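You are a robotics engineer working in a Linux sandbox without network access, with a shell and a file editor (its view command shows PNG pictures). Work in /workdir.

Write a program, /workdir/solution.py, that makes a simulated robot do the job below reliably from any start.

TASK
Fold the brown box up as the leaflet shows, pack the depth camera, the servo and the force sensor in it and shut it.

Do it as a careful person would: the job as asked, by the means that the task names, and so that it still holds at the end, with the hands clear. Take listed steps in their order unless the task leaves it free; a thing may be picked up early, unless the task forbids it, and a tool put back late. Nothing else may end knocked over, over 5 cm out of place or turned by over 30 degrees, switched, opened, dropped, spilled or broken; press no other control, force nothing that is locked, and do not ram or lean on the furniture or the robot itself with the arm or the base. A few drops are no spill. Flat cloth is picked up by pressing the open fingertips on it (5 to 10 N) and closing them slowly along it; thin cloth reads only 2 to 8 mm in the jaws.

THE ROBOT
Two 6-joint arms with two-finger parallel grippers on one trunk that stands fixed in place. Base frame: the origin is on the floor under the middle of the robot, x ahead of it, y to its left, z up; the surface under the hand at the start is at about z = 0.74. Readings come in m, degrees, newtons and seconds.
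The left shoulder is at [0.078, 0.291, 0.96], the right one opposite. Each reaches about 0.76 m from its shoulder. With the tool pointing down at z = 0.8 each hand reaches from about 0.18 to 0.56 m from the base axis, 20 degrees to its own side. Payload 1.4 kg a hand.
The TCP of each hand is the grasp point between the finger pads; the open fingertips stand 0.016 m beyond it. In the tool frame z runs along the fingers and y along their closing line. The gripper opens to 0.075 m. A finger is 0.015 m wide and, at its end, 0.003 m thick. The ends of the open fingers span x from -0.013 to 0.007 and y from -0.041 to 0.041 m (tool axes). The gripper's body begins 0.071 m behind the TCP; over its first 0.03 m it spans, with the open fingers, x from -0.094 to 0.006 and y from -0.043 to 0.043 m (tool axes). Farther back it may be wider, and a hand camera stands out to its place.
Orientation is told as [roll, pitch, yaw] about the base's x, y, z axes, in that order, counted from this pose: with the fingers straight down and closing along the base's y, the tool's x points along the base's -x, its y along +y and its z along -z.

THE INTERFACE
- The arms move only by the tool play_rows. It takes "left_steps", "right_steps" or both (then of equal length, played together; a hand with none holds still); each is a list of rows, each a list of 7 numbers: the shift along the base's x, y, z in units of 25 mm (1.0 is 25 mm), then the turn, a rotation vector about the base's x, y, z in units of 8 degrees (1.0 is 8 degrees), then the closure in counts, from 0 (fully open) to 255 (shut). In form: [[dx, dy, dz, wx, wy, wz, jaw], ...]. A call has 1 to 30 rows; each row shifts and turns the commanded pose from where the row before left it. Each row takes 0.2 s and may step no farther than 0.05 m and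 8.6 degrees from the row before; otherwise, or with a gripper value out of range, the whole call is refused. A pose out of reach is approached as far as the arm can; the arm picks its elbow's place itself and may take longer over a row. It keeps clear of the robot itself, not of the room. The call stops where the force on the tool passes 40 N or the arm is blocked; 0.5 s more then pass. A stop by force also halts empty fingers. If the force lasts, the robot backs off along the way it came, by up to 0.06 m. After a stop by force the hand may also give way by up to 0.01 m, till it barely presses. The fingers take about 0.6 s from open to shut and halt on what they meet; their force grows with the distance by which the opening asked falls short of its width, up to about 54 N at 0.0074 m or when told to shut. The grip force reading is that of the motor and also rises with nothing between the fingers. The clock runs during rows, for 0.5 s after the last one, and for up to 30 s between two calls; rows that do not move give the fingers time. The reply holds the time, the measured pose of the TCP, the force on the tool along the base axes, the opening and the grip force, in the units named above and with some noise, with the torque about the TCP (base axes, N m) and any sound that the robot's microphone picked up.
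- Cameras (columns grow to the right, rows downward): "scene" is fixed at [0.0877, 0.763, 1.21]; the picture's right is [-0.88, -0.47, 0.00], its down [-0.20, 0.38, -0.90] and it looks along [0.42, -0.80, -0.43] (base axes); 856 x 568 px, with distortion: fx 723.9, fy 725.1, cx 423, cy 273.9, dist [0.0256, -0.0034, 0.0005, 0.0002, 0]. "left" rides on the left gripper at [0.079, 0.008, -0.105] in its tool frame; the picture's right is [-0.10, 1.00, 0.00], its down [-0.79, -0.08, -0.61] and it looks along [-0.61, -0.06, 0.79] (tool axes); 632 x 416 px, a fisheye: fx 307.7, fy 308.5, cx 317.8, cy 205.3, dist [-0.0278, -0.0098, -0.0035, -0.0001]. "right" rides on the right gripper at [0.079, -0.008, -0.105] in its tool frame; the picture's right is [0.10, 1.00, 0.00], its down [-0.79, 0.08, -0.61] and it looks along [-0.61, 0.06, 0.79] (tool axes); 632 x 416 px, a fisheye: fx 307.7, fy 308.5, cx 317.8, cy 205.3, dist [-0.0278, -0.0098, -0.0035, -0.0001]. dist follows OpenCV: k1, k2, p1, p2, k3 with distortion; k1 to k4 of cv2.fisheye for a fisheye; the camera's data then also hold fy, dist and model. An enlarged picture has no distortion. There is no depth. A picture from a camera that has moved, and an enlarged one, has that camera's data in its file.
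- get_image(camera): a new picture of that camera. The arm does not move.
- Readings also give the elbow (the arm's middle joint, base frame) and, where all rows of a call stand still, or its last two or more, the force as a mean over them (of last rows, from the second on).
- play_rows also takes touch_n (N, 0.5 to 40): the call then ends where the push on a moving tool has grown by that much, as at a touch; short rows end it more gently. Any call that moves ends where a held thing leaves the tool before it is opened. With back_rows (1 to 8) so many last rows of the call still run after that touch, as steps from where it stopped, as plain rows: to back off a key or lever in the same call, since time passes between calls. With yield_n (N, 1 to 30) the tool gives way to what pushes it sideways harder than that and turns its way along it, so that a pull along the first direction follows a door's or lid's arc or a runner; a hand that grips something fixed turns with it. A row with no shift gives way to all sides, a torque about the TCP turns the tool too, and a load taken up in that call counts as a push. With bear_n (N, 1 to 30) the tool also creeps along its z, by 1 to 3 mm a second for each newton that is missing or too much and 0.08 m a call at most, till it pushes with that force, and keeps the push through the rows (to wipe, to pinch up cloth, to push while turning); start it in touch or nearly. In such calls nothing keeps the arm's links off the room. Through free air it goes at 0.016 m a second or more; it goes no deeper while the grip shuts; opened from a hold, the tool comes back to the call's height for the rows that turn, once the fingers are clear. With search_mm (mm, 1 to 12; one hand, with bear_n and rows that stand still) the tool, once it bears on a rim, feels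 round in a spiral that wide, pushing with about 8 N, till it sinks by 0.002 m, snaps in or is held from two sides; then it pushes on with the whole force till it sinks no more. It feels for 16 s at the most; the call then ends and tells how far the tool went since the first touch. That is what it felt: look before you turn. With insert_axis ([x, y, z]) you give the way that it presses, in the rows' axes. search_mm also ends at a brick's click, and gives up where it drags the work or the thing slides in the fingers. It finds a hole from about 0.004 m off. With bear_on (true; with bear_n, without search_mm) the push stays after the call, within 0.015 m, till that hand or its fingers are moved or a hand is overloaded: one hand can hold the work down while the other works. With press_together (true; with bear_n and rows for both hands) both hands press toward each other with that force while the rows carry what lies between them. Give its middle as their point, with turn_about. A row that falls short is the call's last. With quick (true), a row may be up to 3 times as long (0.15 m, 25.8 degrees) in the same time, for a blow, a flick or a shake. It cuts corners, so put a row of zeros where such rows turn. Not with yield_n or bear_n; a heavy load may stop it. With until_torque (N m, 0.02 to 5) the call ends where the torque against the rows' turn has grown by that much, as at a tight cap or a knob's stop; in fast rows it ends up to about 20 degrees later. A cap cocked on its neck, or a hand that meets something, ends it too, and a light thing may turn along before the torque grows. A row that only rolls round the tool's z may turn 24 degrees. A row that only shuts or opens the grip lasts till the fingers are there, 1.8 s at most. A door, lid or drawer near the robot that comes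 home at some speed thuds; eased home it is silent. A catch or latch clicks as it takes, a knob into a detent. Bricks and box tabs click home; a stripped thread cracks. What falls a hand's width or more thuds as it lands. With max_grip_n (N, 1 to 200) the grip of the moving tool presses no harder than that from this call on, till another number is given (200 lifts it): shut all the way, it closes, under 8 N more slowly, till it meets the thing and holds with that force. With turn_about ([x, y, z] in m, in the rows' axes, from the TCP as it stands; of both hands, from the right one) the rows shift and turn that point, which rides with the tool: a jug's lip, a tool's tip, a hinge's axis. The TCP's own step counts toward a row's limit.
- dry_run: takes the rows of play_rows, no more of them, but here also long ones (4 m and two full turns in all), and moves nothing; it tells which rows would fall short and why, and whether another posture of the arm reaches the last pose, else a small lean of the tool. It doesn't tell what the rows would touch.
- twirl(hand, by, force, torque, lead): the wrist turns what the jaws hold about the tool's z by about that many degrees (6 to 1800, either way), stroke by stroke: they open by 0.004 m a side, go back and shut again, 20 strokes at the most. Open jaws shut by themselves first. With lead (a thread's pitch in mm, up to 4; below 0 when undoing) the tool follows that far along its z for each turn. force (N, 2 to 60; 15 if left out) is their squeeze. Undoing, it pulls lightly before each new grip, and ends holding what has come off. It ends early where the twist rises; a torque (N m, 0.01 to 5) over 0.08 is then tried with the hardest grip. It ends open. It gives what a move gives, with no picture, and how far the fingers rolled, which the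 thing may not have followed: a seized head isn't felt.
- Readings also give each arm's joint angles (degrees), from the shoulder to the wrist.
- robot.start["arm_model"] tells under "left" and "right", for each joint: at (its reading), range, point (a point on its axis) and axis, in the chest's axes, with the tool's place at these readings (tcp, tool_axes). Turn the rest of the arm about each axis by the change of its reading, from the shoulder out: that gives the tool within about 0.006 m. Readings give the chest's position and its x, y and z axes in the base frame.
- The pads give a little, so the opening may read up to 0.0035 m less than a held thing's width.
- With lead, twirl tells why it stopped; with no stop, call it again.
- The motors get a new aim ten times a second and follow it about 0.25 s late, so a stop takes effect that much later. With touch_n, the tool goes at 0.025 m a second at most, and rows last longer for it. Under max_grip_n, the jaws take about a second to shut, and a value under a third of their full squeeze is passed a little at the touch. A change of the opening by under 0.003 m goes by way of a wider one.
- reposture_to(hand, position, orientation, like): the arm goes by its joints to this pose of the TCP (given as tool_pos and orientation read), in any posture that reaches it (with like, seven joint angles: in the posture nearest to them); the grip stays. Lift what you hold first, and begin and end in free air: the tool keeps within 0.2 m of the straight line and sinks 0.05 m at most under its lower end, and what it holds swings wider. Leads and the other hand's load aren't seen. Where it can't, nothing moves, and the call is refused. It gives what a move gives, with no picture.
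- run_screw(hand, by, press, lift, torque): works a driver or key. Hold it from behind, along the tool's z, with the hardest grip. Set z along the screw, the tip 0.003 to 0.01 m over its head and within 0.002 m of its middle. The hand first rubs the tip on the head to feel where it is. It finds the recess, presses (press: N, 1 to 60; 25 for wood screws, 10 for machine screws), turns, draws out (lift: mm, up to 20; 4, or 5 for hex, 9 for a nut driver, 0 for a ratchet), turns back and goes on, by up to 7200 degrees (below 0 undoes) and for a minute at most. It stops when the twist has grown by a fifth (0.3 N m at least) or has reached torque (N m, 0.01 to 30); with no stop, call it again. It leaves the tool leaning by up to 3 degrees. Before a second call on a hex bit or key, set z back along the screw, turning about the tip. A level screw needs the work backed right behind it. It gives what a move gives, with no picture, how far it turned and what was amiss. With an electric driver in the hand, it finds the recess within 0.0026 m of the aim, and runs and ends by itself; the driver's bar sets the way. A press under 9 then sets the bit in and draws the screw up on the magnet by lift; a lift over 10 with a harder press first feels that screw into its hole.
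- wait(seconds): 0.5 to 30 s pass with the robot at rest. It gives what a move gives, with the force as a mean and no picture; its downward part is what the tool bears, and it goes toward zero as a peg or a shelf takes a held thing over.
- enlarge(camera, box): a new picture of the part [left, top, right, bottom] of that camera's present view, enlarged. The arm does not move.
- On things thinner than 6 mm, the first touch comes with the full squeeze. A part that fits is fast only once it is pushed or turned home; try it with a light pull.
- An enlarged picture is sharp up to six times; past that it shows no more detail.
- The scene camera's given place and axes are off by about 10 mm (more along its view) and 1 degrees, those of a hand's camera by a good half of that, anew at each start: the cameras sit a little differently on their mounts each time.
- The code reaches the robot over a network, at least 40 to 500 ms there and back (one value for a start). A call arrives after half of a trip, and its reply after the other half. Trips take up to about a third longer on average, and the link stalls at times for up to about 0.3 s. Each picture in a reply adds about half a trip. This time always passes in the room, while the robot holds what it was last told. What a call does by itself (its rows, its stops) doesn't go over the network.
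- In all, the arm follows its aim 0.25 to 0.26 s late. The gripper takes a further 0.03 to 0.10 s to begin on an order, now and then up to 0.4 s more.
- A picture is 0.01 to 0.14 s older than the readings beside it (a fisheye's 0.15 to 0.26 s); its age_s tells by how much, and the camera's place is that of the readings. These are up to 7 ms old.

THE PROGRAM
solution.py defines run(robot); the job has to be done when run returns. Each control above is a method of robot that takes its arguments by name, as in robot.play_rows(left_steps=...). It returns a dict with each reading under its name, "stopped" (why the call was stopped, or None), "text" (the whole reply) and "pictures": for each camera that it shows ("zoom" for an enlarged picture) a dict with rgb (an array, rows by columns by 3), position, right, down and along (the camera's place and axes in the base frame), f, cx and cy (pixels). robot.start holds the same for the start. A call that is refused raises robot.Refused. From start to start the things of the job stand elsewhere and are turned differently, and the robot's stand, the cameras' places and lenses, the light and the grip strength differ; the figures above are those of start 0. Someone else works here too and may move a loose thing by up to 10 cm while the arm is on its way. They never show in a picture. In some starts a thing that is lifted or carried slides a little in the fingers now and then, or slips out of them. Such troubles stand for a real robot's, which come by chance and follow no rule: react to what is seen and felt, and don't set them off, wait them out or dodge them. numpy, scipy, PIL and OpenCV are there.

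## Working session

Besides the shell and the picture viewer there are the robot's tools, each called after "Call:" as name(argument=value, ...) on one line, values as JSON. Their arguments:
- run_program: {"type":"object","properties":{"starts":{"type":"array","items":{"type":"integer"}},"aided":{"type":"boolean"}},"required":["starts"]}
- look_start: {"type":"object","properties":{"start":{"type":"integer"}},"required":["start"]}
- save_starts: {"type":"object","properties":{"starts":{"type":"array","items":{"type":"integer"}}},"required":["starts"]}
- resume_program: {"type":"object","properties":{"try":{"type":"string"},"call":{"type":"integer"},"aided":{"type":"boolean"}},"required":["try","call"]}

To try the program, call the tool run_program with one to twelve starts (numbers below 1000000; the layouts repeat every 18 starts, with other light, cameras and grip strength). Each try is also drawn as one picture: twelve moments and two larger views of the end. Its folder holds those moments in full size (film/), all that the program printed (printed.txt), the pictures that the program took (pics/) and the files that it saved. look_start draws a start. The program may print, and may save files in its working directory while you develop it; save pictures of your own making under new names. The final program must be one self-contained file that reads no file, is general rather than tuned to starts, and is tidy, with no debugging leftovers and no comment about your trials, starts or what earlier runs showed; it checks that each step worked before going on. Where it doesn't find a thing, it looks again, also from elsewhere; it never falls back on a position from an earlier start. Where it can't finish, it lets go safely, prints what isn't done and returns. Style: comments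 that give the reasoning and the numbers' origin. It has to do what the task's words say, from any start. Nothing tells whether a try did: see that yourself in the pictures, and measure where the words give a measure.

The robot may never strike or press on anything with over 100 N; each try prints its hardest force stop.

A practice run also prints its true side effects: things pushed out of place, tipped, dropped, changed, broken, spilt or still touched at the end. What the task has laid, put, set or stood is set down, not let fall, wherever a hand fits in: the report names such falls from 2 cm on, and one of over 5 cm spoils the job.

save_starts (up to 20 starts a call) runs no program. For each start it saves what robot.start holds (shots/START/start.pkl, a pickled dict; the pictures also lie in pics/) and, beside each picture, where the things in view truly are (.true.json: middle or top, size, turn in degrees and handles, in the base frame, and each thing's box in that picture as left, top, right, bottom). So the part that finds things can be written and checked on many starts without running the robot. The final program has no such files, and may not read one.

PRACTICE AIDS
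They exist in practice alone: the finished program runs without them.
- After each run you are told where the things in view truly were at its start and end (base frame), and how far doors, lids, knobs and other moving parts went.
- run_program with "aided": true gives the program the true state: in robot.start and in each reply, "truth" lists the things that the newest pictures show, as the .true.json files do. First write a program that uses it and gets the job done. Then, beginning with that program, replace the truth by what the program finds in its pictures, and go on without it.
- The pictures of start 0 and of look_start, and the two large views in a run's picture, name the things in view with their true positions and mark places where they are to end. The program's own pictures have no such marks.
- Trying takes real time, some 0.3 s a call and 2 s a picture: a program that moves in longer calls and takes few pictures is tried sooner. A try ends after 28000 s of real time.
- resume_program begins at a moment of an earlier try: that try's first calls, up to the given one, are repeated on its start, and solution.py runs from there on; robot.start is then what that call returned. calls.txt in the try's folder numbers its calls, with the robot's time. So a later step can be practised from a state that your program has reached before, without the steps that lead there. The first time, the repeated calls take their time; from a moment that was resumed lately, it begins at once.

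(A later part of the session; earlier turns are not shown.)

```bash
cd /workdir && sed -n 262,313p src/i_job.py; cat x/6.py; cat bt; cat ct
```

```text
    def rolled(self):
        """The rolled inner wall is hard to see, but nothing else keeps the front wall upright."""
        return self.angle('front') > 82

    def roll_over(self):
        """The back of the leading finger pushes low on the inner wall, which stands the front wall
        up, till the other finger can hold that from outside. Then it rolls the inner wall over the
        ears and down. A hard, rolling pinch just over the base draws the tabs into their slots."""
        arm = self.roles()[0]

        def plan(box, camera, pitch):
            crease, low = Crease(box, 'front'), 5.5 + 6 * sind(abs(pitch))

            def pad(finger, at, lean, gap, out=0, down=0):
                return tip_aim(crease.point(*at), facing(crease.out, camera, lean, pitch), gap, finger * crease.out,
                               out * crease.out - down * Z)

            behind = on_inner(crease.angle, self.bent('inner'), 14, 16)
            # This way was worked out on a model of the three creases, to allow for errors of 4 mm.
            stops = [((-20, 90), 0, 34), ((-20, 58), 0, 34), ((-20, 20), 0, 32)] if self.rolled() else [
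                ((behind[0] + 3, 100), 43, 41), (behind, 43, 41), ((29, 60), 43, 41, -1.5, 0), ((2, 56), 49, 45, -2.5, 1),
                ((-12, 58), 46, 40, -4, 1), ((-22, 64), 51, 37, -4, 0), ((-24, 53), 31, 41, -3.5, 3),
                ((-26, 44), 19, 33, -0.5, 5), ((-29, 38), 11, 31, 1, 5), ((-27, 20), 0, 32, 2, 3)]
            return [*[pad(-1, *stop) for stop in stops], pad(1, (2.5, low), 0, 27, 0, 2),
                    pad(1, (1.5, low), 7, 0), pad(1, (1.5, low), -2, 0), pad(1, (3, low), 4, 15)]

        action = self.choose(plan, stances([arm]), list(PANELS))
        self.pin_base(action)
        _, behind, *rolling, pinch, draw, loosen = self.begin(action)
        self.move(arm, behind, step=10, max_grip_n=200)
        self.settle(arm, behind, 2)
        self.clicks *= self.rolled()
        for aim in rolling:
            # The robot may take the wall that slips past its fingers for a lost load, and stop.
            if not self.move(arm, aim, step=2, swing=3) and not self.struck:
                self.move(arm, aim, step=2, swing=3)
            if self.struck or arm.force[2] > 25:
                break
        else:
            for aim in (pinch, draw, loosen, pinch, draw):
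                self.move(arm, aim, swing=1.5)
            self.wait(2)
        # Two walls and the ear between them are under 10 mm thick.
        tight = 6 < arm.gap < 11
        here = Aim(*arm.pose(), arm.gap + 26)
        self.leave(arm, here, here.moved(Z * 0.04), here.moved(Z * 0.09))
        guesses = [('front', 80, 25), ('top', 75 if tight else 50, 4), ('inner', 102, 4) if tight else ('inner', 60, 25)]
        guesses += [(name, min(self.angle(name) + 4, 89), 3) for name in list(LATCHED)[3:]]
        self.look_across(arm, Crease(self.box, 'front').out, guesses)
        if self.rolled() and self.clicks < 2:
            self.latch()
        if self.rolled() and self.clicks:
def experiment(job):
    job.lay_out()
    k = int(abs(job.robot.start['left_tool_pos'][0]) * 1e4)
    near = job.roles()[0].side
    for name in (('side', -near), ('side', near), ('wing', -near), ('wing', near), 'flap', 'top'):
        k += 1
        job.VAR = k % 4
        log('VAR', job.VAR)
        try:
            if job.off_place() > 40: job.drag()
            job.bite(name, 42 if name == 'top' else 151)
        except Trouble:
            job.recover()
    return True
#!/usr/bin/env python3
# bt RUN [from to]: one line per bite: gap/grip/fx,fy,fz/angle per call
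import sys,glob,re
lo,hi=(int(sys.argv[2]),int(sys.argv[3])) if len(sys.argv)>3 else (0,1e9)
for f in sorted(glob.glob(f'/workdir/runs/{sys.argv[1]}/log.txt')):
    print('==',f.split('/')[-2]); o=None; n=0
    for l in open(f):
        w=l.split()
        if not w[0].isdigit(): continue
        if w[1].isupper() and w[1]!='TEXT':
            if o: print(o)
            o=' '.join(w[:4]) if w[1]=='BITE' and lo<=int(w[0])<=hi else None
        elif o and 'use bite' in l: o+=' '+w[3][0]+' '.join(w[4:8])+':'
        elif o and '. bite' in l:
            m=re.search(r'\] \[(.*?)\] g (\S+) (\S+) ?(.*)',l); F=m.group(1).split(); a=re.findall(r'=(-?\d+)',m.group(4))
            o+=' %.0f/%s'%(float(m.group(2)),m.group(3))+('(%s)'%F[2] if abs(float(F[2])-24)>4 else '')+('>'+a[0] if a else '')
        elif o and w[1]=='TEXT': o+=' STOP'
    if o: print(o)
#!/usr/bin/env python3
# ct RUN: per start the rest angles after each try of each crease
import sys,glob,re
for f in sorted(glob.glob(f'/workdir/runs/{sys.argv[1]}*/log.txt')):
    out=[];key=None;last=None
    for l in open(f):
        w=l.split()
        if not w[0].isdigit(): continue
        if w[1]=='TROUBLE': out.append('!T%s '%w[0]); key=None
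        elif w[1] in('EXC','DONE'): out.append(' '+' '.join(w[:6]))
        elif w[1]=='TEXT':
            if 'limit at' in l: out.append('*')
        elif w[1].isupper() and w[1] not in('STAGE','PLACE'):
            m=re.match(r' *\d+ (BITE|LIFT|PUSH_EAR|SQUARE_SIDE) \[?([a-z ]+?) ?(-?1\])? ?(?:\d*|None)$',l.strip())
            key=(''.join(x[0] for x in m.group(2).split())+'+-'['-' in m.group(3)] if m.group(3) else m.group(2)[:2]) if m else None
            name=('sq' if w[1][:2]=='SQ' else '')+key if m else w[1].lower().replace('set_aside','aside')[:7]
            out.append((',' if name==last and m else ' '+name+':'*bool(m))+'L'*(w[1]=='LIFT')); last=name; out.append(''); cur=len(out)-1
        elif w[1]=='look' and key:
            m=re.search(re.escape(' '+key)+r'=(-?\d+)(?:/(-?\d+)(\??)(!?))?',l)
            if m: out[cur]=m.group(1)+('/'+m.group(2) if m.group(4) else '')
            if key=='to':
                m2=re.search(r' in=(-?\d+)(?:/(-?\d+))?',l)
                if m and m2: out[cur]='%d'%(int(m.group(1))+int(m2.group(1)))+('/%s+%s'%(m.group(2),m2.group(2)) if m.group(2) else '')
    print(f.split('/')[-2][9:],''.join(out).replace(' survey',''))
```

```bash
cd /workdir && ./bt '069*' | cut -c1-230 | head -70; grep -h VAR runs/069_start36/log.txt | head
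```

```text
== 069_start36
111 BITE [side -1] l[-1 0 -45 50]: 48/5 47/15 40/21>6 40/21>14 40/22>20 40/20>27 40/20>34 39/20>40 39/18(17)>46 35/0(16)>22
162 BITE [side 1] l[-1 0 0 32]: 49/6 48/20 41/16>2 41/16>5 40/16>10 40/16>14 40/15>19 40/15>23 40/15>28 40/15>32 40/15(19)>36
236 BITE [wing -1] r[-1 10 18 50]: 41/5 38/13 38/12>6 27/0>0
283 BITE [wing 1] r[1 0 0 32]: 42/12 33/32>4 33/31>9 28/0>0
314 BITE flap 151 r[-1 0 18 44]: 40/6 STOP 37/2
349 BITE top 42 l[1 0 0 42]: 53/1 52/14 43/13>3 43/12>6 42/12>2 42/10>5 42/9>19 42/8>24 42/7(19)>30 41/6>36 41/4(17)>41
== 069_start37
156 BITE [side -1] l[-1 0 -45 50]: 50/7 48/8 STOP 58/0(4)
189 BITE [side 1] l[-1 0 0 38]: STOP 56/0
219 BITE [wing -1] r[1 0 18 50]: 40/4(19) 39/15(19) 39/14>8 STOP 28/0(7)>0
259 BITE [wing 1] r[-1 0 -18 44]: 40/8 40/16 33/25>7 33/24>13 33/24>19 33/24>25 32/23>31 32/23>37 32/22(18)>43 32/20(17)>48
301 BITE flap 151 r[-1 0 18 50]: 39/1(18) 39/13(18) 33/25>7 33/24>14 33/24>21 33/24>28 32/24>34 32/20(19)>41 31/17(16)>47 31/16(17)>54
343 BITE top 42 l[1 0 0 42]: 53/6 52/15 44/14>2 44/14>6 44/13>4 44/12>7 44/11>9 43/9>23 43/8>28 43/6(18)>35 42/4(17)>40
== 069_start39
156 BITE [side -1] l[1 0 -45 50]: 49/8 46/11 41/27 41/28>7 41/27>14 41/27>20 41/26>27 41/26>33 41/26>40 40/23>46 39/18>53
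227 BITE [side 1] l[-1 0 0 38]: 49/9(19) STOP 56/10(19)
263 BITE [wing -1] r[1 -10 -18 44]: 41/10 38/10 30/14>6 28/0>0
307 BITE [wing 1] r[-1 0 0 38]: 40/5 38/12 33/27>7 32/24>12 32/23>18 32/23(19)>22 32/22>28 32/21>32 32/20(19)>37 32/21(19)>43
358 BITE flap 151 r[-1 0 18 50]: 41/6 38/12 31/16 28/0
393 BITE top 42 l[1 0 -18 42]: 54/6 53/17 52/16>4 43/17>12 43/16>5 43/14>19 42/11>25 42/7(19)>30 41/6(19)>35 41/4(17)>41
== 069_start40
174 BITE [side -1] l[-1 0 -45 50]: 50/13 49/13>6 36/0>0
210 BITE [side 1] l[-1 0 45 38]: 49/7(19) 47/17(19) 36/0
244 BITE [wing -1] r[1 0 18 50]: 40/3 38/7 36/14 34/26>8 34/26>15 34/26>22 33/26>29 33/26>35 33/27>42 33/27>48 31/16(16)>55
299 BITE [wing 1] r[-1 0 -18 38]: 40/0(17) 39/12(17) 31/17(18)>2 31/17>6 28/0>-0
330 BITE flap 151 r[-1 0 18 50]: 40/6 38/14 39/13>6 27/0>0
360 BITE top 42 l[1 0 0 42]: STOP 59/1
== 069_start44
192 BITE [side -1] l[-1 0 -45 50]: 48/4 47/13 39/12>2 39/12>7 39/12>14 39/12>21 39/11>28 39/12>34 39/12>40 39/11>47 39/11(19)>54
250 BITE [side 1] l[-1 0 0 32]: 48/6 47/11 47/10>4 40/24>10 40/24>14 40/23>19 40/23>23 40/22>28 40/22>32 40/22>36
303 BITE [wing -1] r[1 0 0 50]: 39/4 38/9 33/30>7 33/47>14 33/46>21 33/30>28 33/28>34 33/28>41 31/27>48 29/16(13)>55 STOP
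356 BITE [wing 1] r[-1 0 -18 44]: 39/0(2) 37/0(1) 34/0(0)
== 069_start45
146 BITE [side -1] l[-1 0 -45 50]: 48/3 46/8 39/15>6 36/0>0
179 BITE [side 1] l[-1 0 45 32]: 48/6(18) 47/9(18) 38/11(18) 38/11>4 38/11>8 35/0>0
222 BITE [wing -1] r[-1 0 18 50]: 40/9 38/12 38/11>8 32/22>16 32/22>23 32/21>30 31/22>36 31/21>43 31/18(17)>50 30/15(14)>56
269 BITE [wing 1] r[1 0 -18 38]: 41/5 39/12 31/17(19)>7 31/17>11 27/0>0
295 BITE flap 151 r[-1 0 18 44]: 39/2 39/14 32/24>8 32/24>13 32/23>19 32/24>25 31/23>30 31/23>36 31/19(19)>42 31/15(17)>48
337 BITE top 42 l[1 0 0 42]: 53/5 52/15 42/13>3 42/12>6 42/11>12 42/10>4 42/10>19 41/8>24 42/7(17)>30 41/5(19)>35 39/0(16)>-0
== 069_start47
117 BITE [side 1] r[-1 10 45 50]: 48/8 46/7 44/16 44/14>6 38/14(19)>10 35/0>0
154 BITE [side -1] r[1 0 0 32]: 50/8 49/19 42/33>5 42/33>9 42/33>13 42/32>18 36/0>1
191 BITE [wing 1] l[-1 0 0 50]: 40/4 39/16 33/28(19)>9 33/28>16 33/28>23 33/27>30 33/27>36 32/27>43 32/23>49 32/23>56
244 BITE [wing -1] l[-1 0 18 38]: 41/9 39/18 33/34 33/34>6 33/29>12 27/0>0
303 BITE flap 151 l[1 0 0 44]: 40/2(19) 39/16(19) 39/15>6 32/22>12 32/22>17 31/22>23 31/22>28 26/0(16)>5
338 BITE top 42 r[-1 0 18 42]: 54/6 52/18 44/19>7 44/18>3 44/18>6 43/16>19 43/13>25 42/10>31 42/8(19)>37 42/6(16)>43
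== 069_start52
145 BITE [side -1] l[-1 0 -45 50]: 48/4 48/16 48/15>7 35/0>0
181 BITE [side 1] l[-1 0 45 38]: 49/3(19) 47/12(19) 39/19>6 39/19>11 39/18>16 39/18>21 39/19>26 39/18>31 39/18>36 39/18>41
227 BITE [wing -1] r[1 0 0 50]: 41/6 39/14 33/29>8 34/28>15 34/29>23 34/28>29 33/28>36 33/28>42 32/18(16)>50 30/12(11)>56
275 BITE [wing 1] r[-1 0 0 32]: 40/5 38/13(19) STOP 27/0
304 BITE flap 151 r[-1 0 18 50]: 40/2 38/12 38/10>8 32/24>16 32/23>22 32/23>29 32/22>35 31/22(18)>42 31/21(18)>48 30/15(16)>55
343 BITE top 42 l[1 0 -18 42]: 53/6 51/8 49/14 42/13>7 42/12>11 42/11>4 42/9>20 42/8>25 42/8(19)>31 41/5(19)>36 40/0(18)>-0
 111 VAR 3
 162 VAR 0
 236 VAR 1
 283 VAR 2
 314 VAR 3
 349 VAR 0
```

```bash
cd /workdir && for s in 36 37 39 40 44 45 47 52; do paste <(grep -h VAR runs/069_start$s/log.txt | awk '{print "V"$3}') <(./bt "069_start$s" | tail -n +2) | sed "s/^/$s /"; done | sort -k2,2 -s | cut -c1-150; cat src/e_arm.py
```

```text
36 V0	162 BITE [side 1] l[-1 0 0 32]: 49/6 48/20 41/16>2 41/16>5 40/16>10 40/16>14 40/15>19 40/15>23 40/15>28 40/15>32 40/15(19)>36
36 V0	349 BITE top 42 l[1 0 0 42]: 53/1 52/14 43/13>3 43/12>6 42/12>2 42/10>5 42/9>19 42/8>24 42/7(19)>30 41/6>36 41/4(17)>41
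37 V0	189 BITE [side 1] l[-1 0 0 38]: STOP 56/0
37 V0	343 BITE top 42 l[1 0 0 42]: 53/6 52/15 44/14>2 44/14>6 44/13>4 44/12>7 44/11>9 43/9>23 43/8>28 43/6(18)>35 42/4(17)>40
39 V0	156 BITE [side -1] l[1 0 -45 50]: 49/8 46/11 41/27 41/28>7 41/27>14 41/27>20 41/26>27 41/26>33 41/26>40 40/23>46 39/18>53
39 V0	358 BITE flap 151 r[-1 0 18 50]: 41/6 38/12 31/16 28/0
40 V0	299 BITE [wing 1] r[-1 0 -18 38]: 40/0(17) 39/12(17) 31/17(18)>2 31/17>6 28/0>-0
44 V0	192 BITE [side -1] l[-1 0 -45 50]: 48/4 47/13 39/12>2 39/12>7 39/12>14 39/12>21 39/11>28 39/12>34 39/12>40 39/11>47 39/11(19)>54
44 V0	
45 V0	179 BITE [side 1] l[-1 0 45 32]: 48/6(18) 47/9(18) 38/11(18) 38/11>4 38/11>8 35/0>0
45 V0	337 BITE top 42 l[1 0 0 42]: 53/5 52/15 42/13>3 42/12>6 42/11>12 42/10>4 42/10>19 41/8>24 42/7(17)>30 41/5(19)>35 39/0(16)>-0
47 V0	244 BITE [wing -1] l[-1 0 18 38]: 41/9 39/18 33/34 33/34>6 33/29>12 27/0>0
52 V0	275 BITE [wing 1] r[-1 0 0 32]: 40/5 38/13(19) STOP 27/0
36 V1	236 BITE [wing -1] r[-1 10 18 50]: 41/5 38/13 38/12>6 27/0>0
37 V1	219 BITE [wing -1] r[1 0 18 50]: 40/4(19) 39/15(19) 39/14>8 STOP 28/0(7)>0
39 V1	227 BITE [side 1] l[-1 0 0 38]: 49/9(19) STOP 56/10(19)
39 V1	393 BITE top 42 l[1 0 -18 42]: 54/6 53/17 52/16>4 43/17>12 43/16>5 43/14>19 42/11>25 42/7(19)>30 41/6(19)>35 41/4(17)>41
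40 V1	174 BITE [side -1] l[-1 0 -45 50]: 50/13 49/13>6 36/0>0
40 V1	330 BITE flap 151 r[-1 0 18 50]: 40/6 38/14 39/13>6 27/0>0
44 V1	250 BITE [side 1] l[-1 0 0 32]: 48/6 47/11 47/10>4 40/24>10 40/24>14 40/23>19 40/23>23 40/22>28 40/22>32 40/22>36
44 V1	
45 V1	222 BITE [wing -1] r[-1 0 18 50]: 40/9 38/12 38/11>8 32/22>16 32/22>23 32/21>30 31/22>36 31/21>43 31/18(17)>50 30/15(14)>56
47 V1	117 BITE [side 1] r[-1 10 45 50]: 48/8 46/7 44/16 44/14>6 38/14(19)>10 35/0>0
47 V1	303 BITE flap 151 l[1 0 0 44]: 40/2(19) 39/16(19) 39/15>6 32/22>12 32/22>17 31/22>23 31/22>28 26/0(16)>5
52 V1	145 BITE [side -1] l[-1 0 -45 50]: 48/4 48/16 48/15>7 35/0>0
52 V1	304 BITE flap 151 r[-1 0 18 50]: 40/2 38/12 38/10>8 32/24>16 32/23>22 32/23>29 32/22>35 31/22(18)>42 31/21(18)>48 30/15(16)>55
36 V2	283 BITE [wing 1] r[1 0 0 32]: 42/12 33/32>4 33/31>9 28/0>0
37 V2	259 BITE [wing 1] r[-1 0 -18 44]: 40/8 40/16 33/25>7 33/24>13 33/24>19 33/24>25 32/23>31 32/23>37 32/22(18)>43 32/20(17)>48
39 V2	263 BITE [wing -1] r[1 -10 -18 44]: 41/10 38/10 30/14>6 28/0>0
40 V2	210 BITE [side 1] l[-1 0 45 38]: 49/7(19) 47/17(19) 36/0
40 V2	360 BITE top 42 l[1 0 0 42]: STOP 59/1
44 V2	303 BITE [wing -1] r[1 0 0 50]: 39/4 38/9 33/30>7 33/47>14 33/46>21 33/30>28 33/28>34 33/28>41 31/27>48 29/16(13)>55 STOP
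45 V2	269 BITE [wing 1] r[1 0 -18 38]: 41/5 39/12 31/17(19)>7 31/17>11 27/0>0
47 V2	154 BITE [side -1] r[1 0 0 32]: 50/8 49/19 42/33>5 42/33>9 42/33>13 42/32>18 36/0>1
47 V2	338 BITE top 42 r[-1 0 18 42]: 54/6 52/18 44/19>7 44/18>3 44/18>6 43/16>19 43/13>25 42/10>31 42/8(19)>37 42/6(16)>43
52 V2	181 BITE [side 1] l[-1 0 45 38]: 49/3(19) 47/12(19) 39/19>6 39/19>11 39/18>16 39/18>21 39/19>26 39/18>31 39/18>36 39/18>41
52 V2	343 BITE top 42 l[1 0 -18 42]: 53/6 51/8 49/14 42/13>7 42/12>11 42/11>4 42/9>20 42/8>25 42/8(19)>31 41/5(19)>36 40/0(18)>-0
36 V3	111 BITE [side -1] l[-1 0 -45 50]: 48/5 47/15 40/21>6 40/21>14 40/22>20 40/20>27 40/20>34 39/20>40 39/18(17)>46 35/0(16)>22
36 V3	314 BITE flap 151 r[-1 0 18 44]: 40/6 STOP 37/2
37 V3	156 BITE [side -1] l[-1 0 -45 50]: 50/7 48/8 STOP 58/0(4)
37 V3	301 BITE flap 151 r[-1 0 18 50]: 39/1(18) 39/13(18) 33/25>7 33/24>14 33/24>21 33/24>28 32/24>34 32/20(19)>41 31/17(16)>47 31/16(17)>54
39 V3	307 BITE [wing 1] r[-1 0 0 38]: 40/5 38/12 33/27>7 32/24>12 32/23>18 32/23(19)>22 32/22>28 32/21>32 32/20(19)>37 32/21(19)>43
40 V3	244 BITE [wing -1] r[1 0 18 50]: 40/3 38/7 36/14 34/26>8 34/26>15 34/26>22 33/26>29 33/26>35 33/27>42 33/27>48 31/16(16)>55
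44 V3	356 BITE [wing 1] r[-1 0 -18 44]: 39/0(2) 37/0(1) 34/0(0)
45 V3	146 BITE [side -1] l[-1 0 -45 50]: 48/3 46/8 39/15>6 36/0>0
45 V3	295 BITE flap 151 r[-1 0 18 44]: 39/2 39/14 32/24>8 32/24>13 32/23>19 32/24>25 31/23>30 31/23>36 31/19(19)>42 31/15(17)>48
47 V3	191 BITE [wing 1] l[-1 0 0 50]: 40/4 39/16 33/28(19)>9 33/28>16 33/28>23 33/27>30 33/27>36 32/27>43 32/23>49 32/23>56
52 V3	227 BITE [wing -1] r[1 0 0 50]: 41/6 39/14 33/29>8 34/28>15 34/29>23 34/28>29 33/28>36 33/28>42 32/18(16)>50 30/12(11)>56


# ---------------------------------------------------------------- moving
class Trouble(Exception):
    """A step could not be done."""


class OutOfReach(Trouble):
    """No posture fits a plan."""


class Aim:
    """A true pose of the TCP, the opening in mm, and the force that the hand is to exert at a point."""

    def __init__(self, p, R, gap, force=(0, 0, 0), at=None, torque=(0, 0, 0)):
        self.p, self.R, self.gap = np.asarray(p, float), R, gap
        self.force, self.torque = np.asarray(force, float), np.asarray(torque, float)
        self.at = self.p + R[:, 2] * TIP if at is None else at

    def moved(self, by):
        return Aim(self.p + by, self.R, self.gap, self.force, self.at + by, self.torque)

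    def pushing(self, force):
        return Aim(self.p, self.R, self.gap, force, self.at, self.torque)

    def slack(self, gap=None):
        """The same pose with no force, and with another opening if one is given."""
        return Aim(self.p, self.R, self.gap if gap is None else gap, at=self.at)


def tip_aim(point, R, gap, finger=None, force=(0, 0, 0), torque=(0, 0, 0)):
    """Puts at point the middle between the fingertips, or the pad's end that lies toward finger."""
    side = 0 if finger is None else np.sign(R[:, 1] @ finger)
    return Aim(point - R @ [0, side * gap / 2 * MM, TIP], R, gap, force, point, torque)


class Arm:
    STIFFNESS = np.array([300, 380, 380, 15, 11, 11])     # of the joints, N m per radian

    def __init__(self, name, eye, tracker):
        self.name, self.eye, self.tracker, self.chain = name, eye, tracker, tracker.chains[eye]
        self.side = 1 - 2 * eye
        self.lead = np.zeros(6)        # by which the command must lead the joints in free air
        self.boost = 0                 # N by which it must be told to press harder than is wanted
        self.pressing, self.spots = False, None     # whether it bears on the box, and where it pins it

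    def read(self, reply):
        name = self.name
        self.read_p = np.array(reply[name + '_tool_pos'])
        self.read_R = Rotation.from_euler('xyz', reply[name + '_orientation'], degrees=True).as_matrix() @ DOWN
        joints = np.radians(reply[name + '_joint angles'])[Chain.JOINTS]
        q = self.chain.solve(self.read_p, self.read_R, joints)
        self.q = joints if q is None else q
        self.force = np.array(reply.get(name + '_mean force', reply[name + '_contact_force']))
        self.torque = np.array(reply[name + '_ft_torque'])
        self.gap, self.grip = reply[name + '_finger_gap'] / MM, reply[name + '_finger_force']

    def resync(self):
        """After a stop the robot goes on from where the hand is."""
        self.told_p, self.told_R, self.told_q = self.read_p, self.read_R, self.q

    def pose(self, q=None):
        return self.chain.true(self.q if q is None else q, self.tracker.errors(self.eye))[:2]

    def tip(self, finger=None):
        p, R = self.pose()
        side = 0 if finger is None else np.sign(R[:, 1] @ finger)
        return p + R @ [0, side * self.gap / 2 * MM, TIP]

    def joints(self, aim, near=None):
        return self.chain.solve(aim.p, aim.R, self.q if near is None else near, self.tracker.errors(self.eye))

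    def strain(self, q, aim):
        """How far the command must lead the soft joints for the hand to exert the aim's force."""
        axes, points = self.chain.forward(q)[2:]
        return (axes * (cross(aim.at - points, aim.force) + aim.torque)).sum(1) / self.STIFFNESS

    def boosted(self, aim):
        """The arm's big joints press harder by boost. It acts at the wrist, which needs none."""
        more, wrist = -Z * self.boost, aim.p + aim.R @ [-0.044, 0, -0.2]
        return Aim(aim.p, aim.R, aim.gap, aim.force + more, aim.at, aim.torque + cross(wrist - aim.at, more))

    def bearing(self, aim):
        """An aim that presses down, at the height where the hand now rests."""
        return self.boosted(aim.moved(Z * (self.pose()[0] - aim.p)))

    def keep_up(self, press):
        self.boost += np.clip(0.6 * (press - self.force[2]), -7, 4)

    def rows(self, way, step, swing):
        """Rows through a way of (joint angles, opening)."""
        rows = []
        for q, gap in way:
            q = np.clip(q, *(self.chain.range + [0.005, -0.005]).T)
            p, R = self.chain.forward(q)[:2]
            shift, spin = p - self.told_p, np.degrees(rotvec(R @ self.told_R.T))
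            count = int(max(norm(shift) / (step * MM), norm(spin) / swing)) + 1
            for k in range(1, count + 1):
                now = self.told_gap + (gap - self.told_gap) * k / count
                rows.append([*shift / count / 0.025, *spin / count / 8, np.clip(255 * (1 - now / OPEN), 0, 255)])
            self.told_p, self.told_R, self.told_q, self.told_gap = p, R, q, gap
        return np.array(rows).tolist()


class Rig:
    """Both arms and their cameras."""

    def __init__(self, robot, start):
        self.robot, self.clicks, self.still = robot, 0, True
        self.struck = False            # whether the last rows were stopped by a force
        self.shy = 0                   # mm more to keep from the trunk, if the robot balks at a way
        names = ('left', 'right')
        self.tracker = Tracker([Chain(start['arm_model'][n], start['chest position']) for n in names], [])
        self.arms = [Arm(name, eye, self.tracker) for eye, name in enumerate(names)]
        self.take(start)
        for arm in self.arms:
            arm.resync()
            arm.told_gap = OPEN
            picture = start['pictures'][arm.name]
            axes = Rotation.from_matrix(np.transpose([picture[k] for k in ('right', 'down', 'along')]))
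            self.tracker.mounts.append((arm.read_R.T @ (picture['position'] - arm.read_p),
                                        arm.read_R.T @ axes.as_matrix()))

    def take(self, reply):
        for arm in self.arms:
            arm.read(reply)
        self.clicks += reply.get('text', '').count('click')
        return reply

    def wait(self, seconds):
        self.take(self.robot.wait(seconds=seconds))
        self.still = True

    def rest(self):
        """The arm creeps on for a second after its last row, and a picture is 0.2 s old."""
        if not self.still:
            self.wait(0.5)

    def play(self, ways, step=40, swing=8, **options):
        """Plays ways of joint angles for one or both arms. False if it was cut short."""
        rows = {arm: arm.rows(way, step, swing) for arm, way in ways.items()}
        count, self.still = max(map(len, rows.values())), False
        for own in rows.values():
            own += [[0] * 6 + own[-1][6:]] * (count - len(own))
        for first in range(0, count, 30):
            steps = {arm.name + '_steps': own[first:first + 30] for arm, own in rows.items()}
            reply = self.take(self.robot.play_rows(**steps, **options))
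            self.struck = 'force' in (reply['stopped'] or '')
            if reply['stopped'] or 'out of reach' in reply['text']:
                for arm in ways:
                    arm.resync()
                self.shy = min(self.shy + 4 * ("robot's body" in reply['text']), 12)
                return False
        return True

    def way(self, arm, aims):
        way, q = [], arm.q
        for aim in aims:
            q = arm.joints(aim, q)
            if arm.chain.margin(q) < -5:
                raise OutOfReach(f'the {arm.name} arm cannot reach its place')
            way.append((q + arm.strain(q, aim) + arm.lead, aim.gap))
        return way

    def move(self, arm, *aims, **options):
        return self.play({arm: self.way(arm, aims)}, **options)

    def leave(self, arm, *aims):
        """Takes a hand away from the work, leaning if need be. If that is stopped, it goes on, or it would drag the box."""
        for _ in range(2):
            postures = [loose_joints(arm, aim, arm.q) for aim in aims]
            if self.play({arm: [(q + arm.strain(q, aim), aim.gap) for q, aim in zip(postures, aims)]}, step=10):
                break
            aims = [aim for aim in aims[:-1] if aim.at[2] > arm.tip()[2] - 0.03 and not aim.force.any()] + [aims[-1]]

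    def settle(self, arm, aim, within=1.5):
        """In free air: makes up for the joints' friction. A full correction would overshoot."""
        q = loose_joints(arm, aim, arm.q)
        for _ in range(3):
            self.rest()
            arm.lead = arm.lead + 0.7 * (arm.told_q - arm.q - arm.lead)
            if norm(arm.pose()[0] - aim.p) < within * MM:
                break
            self.play({arm: [(q + arm.lead, aim.gap)]})

    def jaws(self, arm, gap, **options):
        self.play({arm: [(arm.told_q, gap)]}, **options)

    def bear(self, arm, aim):
        """Presses down with the aim's force on whatever the fingertips meet there. Slack in the
        joints makes the height uncertain, so it is taken from the readings, as is the force.
        The fingertips must have met it before the force is put on, or they would slide off their place."""
        press, arm.boost, height = -aim.force[2], 0, np.inf
        for depth in (2, 5, 8, 11):
            self.move(arm, aim.slack().moved(-Z * depth * MM), step=12)
            sunk, height = height - arm.pose()[0][2], arm.pose()[0][2]
            if arm.force[2] > 5 or (sunk < 1.5 * MM and depth > 5):
                break
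        for _ in range(4):
            height = arm.pose()[0][2]
            self.move(arm, arm.bearing(aim), step=8)
            if height - arm.pose()[0][2] < 2 * MM:
                arm.keep_up(press)
            if arm.force[2] > 0.85 * press:
                break

    def picture(self, arm):
        return self.robot.get_image(camera=arm.name)['pictures'][arm.name]
```

```bash
cd /workdir && grep -h TEXT runs/069_start*/log.txt | cut -c1-260 | head -30; V=1 FROM=189 TO=205 ./lg 069_start37 20 200; cat src/g_work.py
```

```text
 334 TEXT stopped in row 3 (right hand): the force on the tool passed its limit at 40 N (the readings are from after the stop); the commanded pose is now the measured one []
 115 TEXT stopped in row 3 (left hand): the force on the tool changed by as much as was asked; the commanded pose now lies on the row's line, as far along as the tool got []
 180 TEXT stopped in row 2 (left hand): the force on the tool passed its limit at 40 N (the readings are from after the stop); the commanded pose is now the measured one []
 210 TEXT stopped in row 2 (left hand): the force on the tool passed its limit at 40 N (the readings are from after the stop); the commanded pose is now the measured one []
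 249 TEXT stopped in row 2 (right hand): the force on the tool passed its limit at 40 N (the readings are from after the stop); the commanded pose is now the measured one []
  83 TEXT None [left hand out of reach, approached as far as the arm can: row 4 (row 4: the arm would meet the robot's body; short by 0.005 m and 0.0 degrees)]
  84 TEXT None [left hand out of reach, approached as far as the arm can: row 1 (row 1: the arm would meet the robot's body; short by 0.01 m and 0.0 degrees)]
  85 TEXT None [left hand out of reach, approached as far as the arm can: row 1 (row 1: the arm would meet the robot's body; short by 0.011 m and 0.0 degrees)]
  86 TEXT None [left hand out of reach, approached as far as the arm can: row 1 (row 1: the arm would meet the robot's body; short by 0.006 m and 2.0 degrees)]
  87 TEXT None [left hand out of reach, approached as far as the arm can: row 1 (row 1: the arm would meet the robot's body; short by 0.006 m and 1.0 degrees)]
  88 TEXT None [left hand out of reach, approached as far as the arm can: row 1 (row 1: the arm would meet the robot's body; short by 0.006 m and 1.0 degrees)]
  89 TEXT None [left hand out of reach, approached as far as the arm can: row 1 (row 1: the arm would meet the robot's body; short by 0.007 m and 2.0 degrees)]
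  95 TEXT None [left hand out of reach, approached as far as the arm can: row 2 (row 2: the arm would meet the robot's body; short by 0.005 m and 1.0 degrees)]
 101 TEXT stopped in row 3 (left hand): the force on the tool passed its limit at 49 N (the readings are from after the stop); the commanded pose is now the measured one []
 103 TEXT stopped in row 6 (left hand): the force on the tool passed its limit at 45 N (the readings are from after the stop); the commanded pose is now the measured one []
 106 TEXT stopped in row 11 (left hand): the force on the tool passed its limit at 42 N (the readings are from after the stop); the commanded pose is now the measured one []
 109 TEXT stopped in row 14 (left hand): the force on the tool passed its limit at 41 N (the readings are from after the stop); the commanded pose is now the measured one []
 113 TEXT stopped in row 12 (left hand): the force on the tool passed its limit at 46 N (the readings are from after the stop); the commanded pose is now the measured one []
 116 TEXT stopped in row 12 (left hand): the force on the tool passed its limit at 46 N (the readings are from after the stop); the commanded pose is now the measured one []
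 248 TEXT stopped in row 3 (left hand): the force on the tool passed its limit at 40 N (the readings are from after the stop); the commanded pose is now the measured one []
 380 TEXT stopped in row 3 (left hand): the force on the tool passed its limit at 40 N (the readings are from after the stop); the commanded pose is now the measured one []
 347 TEXT stopped in row 2 (right hand): the force on the tool passed its limit at 40 N (the readings are from after the stop); the commanded pose is now the measured one []
 295 TEXT stopped in row 8 (right hand): the held thing left the tool; the commanded pose is now the measured one []
069_start37/log.txt
 189   look 28 L 116/117,142/147 [396 64 -175] [-16 -3 0]  s-=-2/1!
 189 VAR 0
 189 BITE [side 1] 151
 189   use bite left [-1 0 0 38] [5.6 11 26.2] 0s
 200    . travel l [122 -4 19] [3 -3 -1] g 58.2 0 
 201   look 29 L 147/156 [394 64 -175] [-18 -3 -0]  s-=-0/1
 202    . settle l [118 -0 22] [0 0 -3] g 58.2 0 
 204    . settle l [116 -0 25] [-1 1 -3] g 58.2 0 


# ---------------------------------------------------------------- getting about
class Worker(Rig):
    """The robot, with what it knows of the table: it looks, and takes its hands to their work."""

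    def __init__(self, robot, start):
        super().__init__(robot, start)
        self.casts = {}
        self.leaflet, self.edge = np.zeros((0, 3)), None
        self.things = {}               # name: x, y, yaw as last seen

    @property
    def box(self):
        return self.tracker.shape()

    def angle(self, name):
        return self.box.angle[PANELS[name].index]

    def bent(self, name):
        """A panel's angle; the inner wall's is counted from the front wall, and the lid's from the base."""
        return self.angle(name) + (name == 'inner') * self.angle('top') + (name == 'lid') * self.angle('back')

    def other(self, arm):
        return self.arms[1 - arm.eye]

    def other_balls(self, arm, extra=0.0):
        middles, radii = arm_balls(self.other(arm), self.other(arm).q)
        return middles, radii + extra

    def on_table(self, points):
        """How far (mm) points lie behind the table's edge."""
        return (points[..., :2] @ self.edge[0] - self.edge[1]) / MM

    # ---- looking

    def view(self, arm):
        self.rest()
        alone = arm.gap > OPEN - 3 and self.parked(self.other(arm))
        return View(arm.eye, self.picture(arm), arm.q, self.casts[arm.eye], alone * self.tracker.unhidden[arm.eye])

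    def tour(self, poses, middle=(0, 0)):
        """Pictures from poses (x, y, z, yaw, lean) of the left hand and the mirrored ones of the right."""
        shots = []
        for x, y, z, yaw, lean in poses:
            aims = [Aim([middle[0] + x, middle[1] + y * arm.side, z],
                        turn(X, -lean * arm.side) @ turn(Z, yaw * arm.side) @ DOWN, OPEN) for arm in self.arms]
            self.play({arm: joint_line([arm.q, loose_joints(arm, aim)], OPEN) for arm, aim in zip(self.arms, aims)})
            self.wait(0.7)
            shots += [(arm.eye, self.picture(arm), arm.q) for arm in self.arms]
        return shots

    def overview(self):
        """Views of the whole table from high above it."""
        shots = self.tour([(0.32, 0.24, 1.02, 0, 0), (0.34, 0.27, 1.0, 80, 0), (0.4, 0.24, 1.0, -45, 0),
                           (0.4, 0.18, 0.98, -90, 0)])
        for eye in (0, 1):
            self.casts.setdefault(eye, tint([shot[1] for shot in shots[eye::2]]))
        return [View(*shot, self.casts[shot[0]]) for shot in shots]

    def locate_box(self, views):
        tracker = self.tracker
        place = Map(tracker, views, cell=6 * MM).find_box(tracker.x[tracker.BOX], 180 if self.edge is None else 60)
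        if place is None:
            raise Trouble('the box is not to be seen')
        tracker.x[tracker.PLACE] = place
        tracker.loosen()

    def survey(self):
        """Finds all that is on the table. The flat blank serves as a target to calibrate the arms on."""
        views = self.overview()
        self.locate_box(views)
        middle = np.clip(self.box.point('base', [0, 55, 0])[:2], [0.38, -0.1], [0.48, 0.1])
        low = [(-0.03, 0.15, 0.9, -90, 20), (-0.06, 0.13, 0.84, -10, 30), (-0.05, 0.19, 0.86, 70, 0), (-0.06, 0.2, 0.95, 0, 0)]
        views += [View(*shot, self.casts[shot[0]]) for shot in self.tour(low, middle)]
        for eye in (0, 1):
            self.tracker.see_fingers(views[eye::2])
        if sum(self.tracker.follow(view) for view in views) < len(views) / 2:
            raise Trouble('the blank does not look as it should')
        table = Map(self.tracker, views)
        self.leaflet, self.edge = table.find_leaflet(), table.find_edge()
        self.note_things(table)

    def note_things(self, table):
        table.allowed = self.on_table(table.places) > 10
        places = {name: table.find_thing(name) for name in THINGS}
        self.things = {name: place for name, place in places.items() if place is not None}

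    def doubt(self, spread):
        """The creases that have been worked on may be off by so many degrees."""
        for name in list(PANELS)[1:]:
            # The narrow top is too small to be told from the inner wall that hangs on it.
            if (self.angle(name) > 5 or self.tracker.spread(name) > 3) and name not in ('top', *self.tracker.fixed):
                self.tracker.guess(name, self.angle(name), max(spread, self.tracker.spread(name)))

    def look_round(self):
        """Finds the box and the things anew, after something was not as expected."""
        self.park(*self.arms)
        views = self.overview()
        self.locate_box(views)
        self.doubt(25)
        if self.angle('back') > 5:
            self.tracker.sweep(views, 'back', 'lid')
            self.locate_box(views)
            self.tracker.sweep(views, 'back', 'lid')
            self.tracker.guess('back', self.angle('back'), 6)
            self.tracker.guess('lid', self.angle('lid'), 6)
        if not self.tracker.follow(*views[::-1]):
            raise Trouble('the box does not look as it should')
        self.note_things(Map(self.tracker, views))

    def look(self, arm, guesses=(), views=()):
        """Brings the box up to date from where a hand is, or from views that it has just taken.
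        guesses: (crease, its likely angle, give or take)."""
        for guess in guesses:
            self.tracker.guess(*guess)
        self.tracker.loosen()
        views = views or [self.view(arm)]
        if not self.tracker.follow(*views):
            self.doubt(9)
            if not self.tracker.follow(*views):
                raise Trouble('the box is not as it was expected')

    # ---- finding room

    def obstacles(self, touched=()):
        """Points on all that stands up from the table, but for what is to be touched."""
        box = box_points(self.box, touched)
        things = [thing_points(name, place) for name, place in self.things.items() if name not in touched]
        return np.vstack([box[box[:, 2] > TABLE + 8 * MM], self.leaflet, *things])

    def clearance(self, arm, q, gap, points, balls):
        """The least room (mm) that a posture leaves to points, to balls, to the table and to the trunk."""
        p, R = arm.pose(q)
        own = arm_balls(arm, q)
        return min(hand_distance(p, R, gap, points).min(initial=99), apart((own[0][5:], own[1][5:]), (points, 0)) + 10,
                   (hand_corners(p, R, gap)[:, 2].min() - TABLE) / MM - CARD, apart(own, balls) - 3,
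                   2 * (off_trunk(*arm.chain.forward(q)[:2]) - self.shy))

    @staticmethod
    def postures(arm, aims):
        """Joint angles for the aims, or None if a joint would come within 2 degrees of its limit."""
        postures = [home_joints(arm, aims[0])]
        for aim in aims:
            postures.append(arm.joints(aim, postures[-1]))
            if arm.chain.ease(postures[-1]) < 2 or arm.chain.margin(postures[-1] + arm.strain(postures[-1], aim)) < 1:
                return None
        return postures[1:]

    def choose(self, plan, options, touched=(), busy=NO_BALLS):
        """The best of options (cost, arm, settings) for plan(box, *settings), which gives aims.
        Joints near their limits and less than 10 mm of room add to the cost."""
        box, points, best = self.box, self.obstacles(touched), (40, None)
        for cost, arm, settings in sorted(options, key=lambda option: option[0]):
            if cost >= best[0]:
                break
            aims = plan(box, *settings)
            aims = aims[:-1:len(aims) // 8 + 1] + aims[-1:]
            postures = self.postures(arm, aims)
            if postures:
                margin = min(map(arm.chain.ease, postures))
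                room = min(self.clearance(arm, q, aim.gap, points, busy) for q, aim in zip(postures, aims))
                cost += 0.6 * max(0, 12 - margin) + 1.5 * max(0, 10 - room)
                if cost < best[0]:
                    best = cost, Action(arm, plan, settings, postures)
                    self.rated = cost, margin, room
        if best[1] is None:
            raise OutOfReach('no posture reaches the work')
        return best[1]

    def route(self, arm, aim):
        """The shortest of a few ways to an aim that keeps clear of everything."""
        here, goal = Aim(*arm.pose(), aim.gap), loose_joints(arm, aim)
        points, balls = self.obstacles(), self.other_balls(arm)
        stops = [[]]
        for height in (0.83, 0.88, 0.97):
            ups = [loose_joints(arm, end.moved(Z * max(0, height - end.p[2]) * part), q)
                   for end, q, part in ((here, arm.q, 0.5), (here, arm.q, 1), (aim, goal, 1), (aim, goal, 0.5))]
            aside = loose_joints(arm, self.parking(arm))
            stops += [ups, ups[:2] + [np.r_[aside[:5], q[5]] for q in (arm.q, goal)] + ups[2:]]

        def room(q):
            return min(self.clearance(arm, q, aim.gap, points, balls), (arm.pose(q)[0][2] - TIP - TABLE) / MM)

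        def cost(way):
            # Near the box the steps are short, so that no thin wall fits between two of them.
            postures = [arm.q]
            for q, _ in way:
                low = min(arm.pose(end)[0][2] for end in (postures[-1], q)) < points[:, 2].max(initial=TABLE) + 0.04
                postures += list(np.linspace(postures[-1], q, 5 if low else 2)[1:])
            return len(way) + 8 * max(0, enough - min(map(room, postures[1:])))

        enough, best = min(10, room(arm.q) - 1, room(goal) - 1), (np.inf, None)
        for way in sorted((joint_line([arm.q, *between, goal], aim.gap) for between in stops), key=len):
            if len(way) < best[0]:
                best = min(best, (cost(way), way), key=lambda rated: rated[0])
        return best[1]

    def travel(self, arm, aim):
        self.ease_off(arm)
        arm.lead = np.zeros(6)
        for _ in range(3):
            through = self.play({arm: self.route(arm, aim)})
            if self.struck:
                break
            # Rows are steps from the robot's command, which can't be read. In free air it is where the hand is.
            self.rest()
            if through and norm(arm.read_p - arm.told_p) < 0.014 and norm(rotvec(arm.read_R @ arm.told_R.T)) < 0.07:
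                return
            arm.resync()
        raise Trouble(f'the {arm.name} arm was held up on its way')

    def ease_off(self, arm):
        """Takes a pressing hand off the box without dragging it, and up over its walls."""
        if arm.pressing:
            arm.pressing, arm.spots = False, None
            here = Aim(*arm.pose(), arm.told_gap)
            self.play({arm: [(arm.q, here.gap), (loose_joints(arm, here.moved(Z * max(0.03, TABLE + 0.06 - here.at[2])), arm.q), here.gap)]}, step=15)

    @staticmethod
    def parking(arm):
        return Aim([0.25, 0.42 * arm.side, 0.98], DOWN, OPEN)

    def parked(self, arm):
        return norm(arm.pose()[0] - self.parking(arm).p) < 0.04

    def park(self, *arms):
        for arm in arms:
            if not self.parked(arm):
                self.travel(arm, self.parking(arm).slack(arm.told_gap))

    def begin(self, action):
        """Takes the hand to the action's first aim, looks at the box from there, and gives the aims
        for the box as seen: what is left of the arm's errors is the same in the look and in the work."""
        arm = action.arm
        for _ in range(2):
            first = action.aims(self.box)[0]
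            self.travel(arm, first)
            self.look(arm)
            aims = action.aims(self.box)
            if norm(aims[0].p - first.p) < 0.015:
                self.settle(arm, aims[0])
                return aims
        raise Trouble('the box was moved')

    def alone(self, plan, options, touched=()):
        """Chooses and begins an action that needs only one hand."""
        action = self.choose(plan, options, touched)
        self.park(self.other(action.arm))
        return action, self.begin(action)

    def hold_down(self, action, spots, press):
        """The other hand pins the box to the table at one of spots, out of the action's way."""
        arm, busy = self.other(action.arm), action.balls()
        if arm.pressing and arm.spots == spots and apart(arm_balls(arm, arm.q), busy) > 15:
            return
        self.park(action.arm)

        def plan(box, spot, yaw, lean):
            at = box.point(spot[0], [*spot[1:], CARD])
            aim = tip_aim(at, leaning(arm, at, yaw, lean), 0, force=-press * Z)
            return [aim.slack().moved(Z * 0.05), aim]

        options = [(0.1 * lean + 0.01 * abs(yaw) + rank, arm, (spot, yaw, lean))
                   for rank, spot in enumerate(spots) if self.on_table(self.box.point(spot[0], [*spot[1:], 0])) > 10
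                   for yaw in (0, 45, -45, 90, -90) for lean in (0, 15, 25)]
        aim = self.begin(self.choose(plan, options, [spot[0] for spot in spots], (busy[0], busy[1] + 0.008)))[1]
        self.bear(arm, aim)
        arm.pressing, arm.spots = True, spots
```

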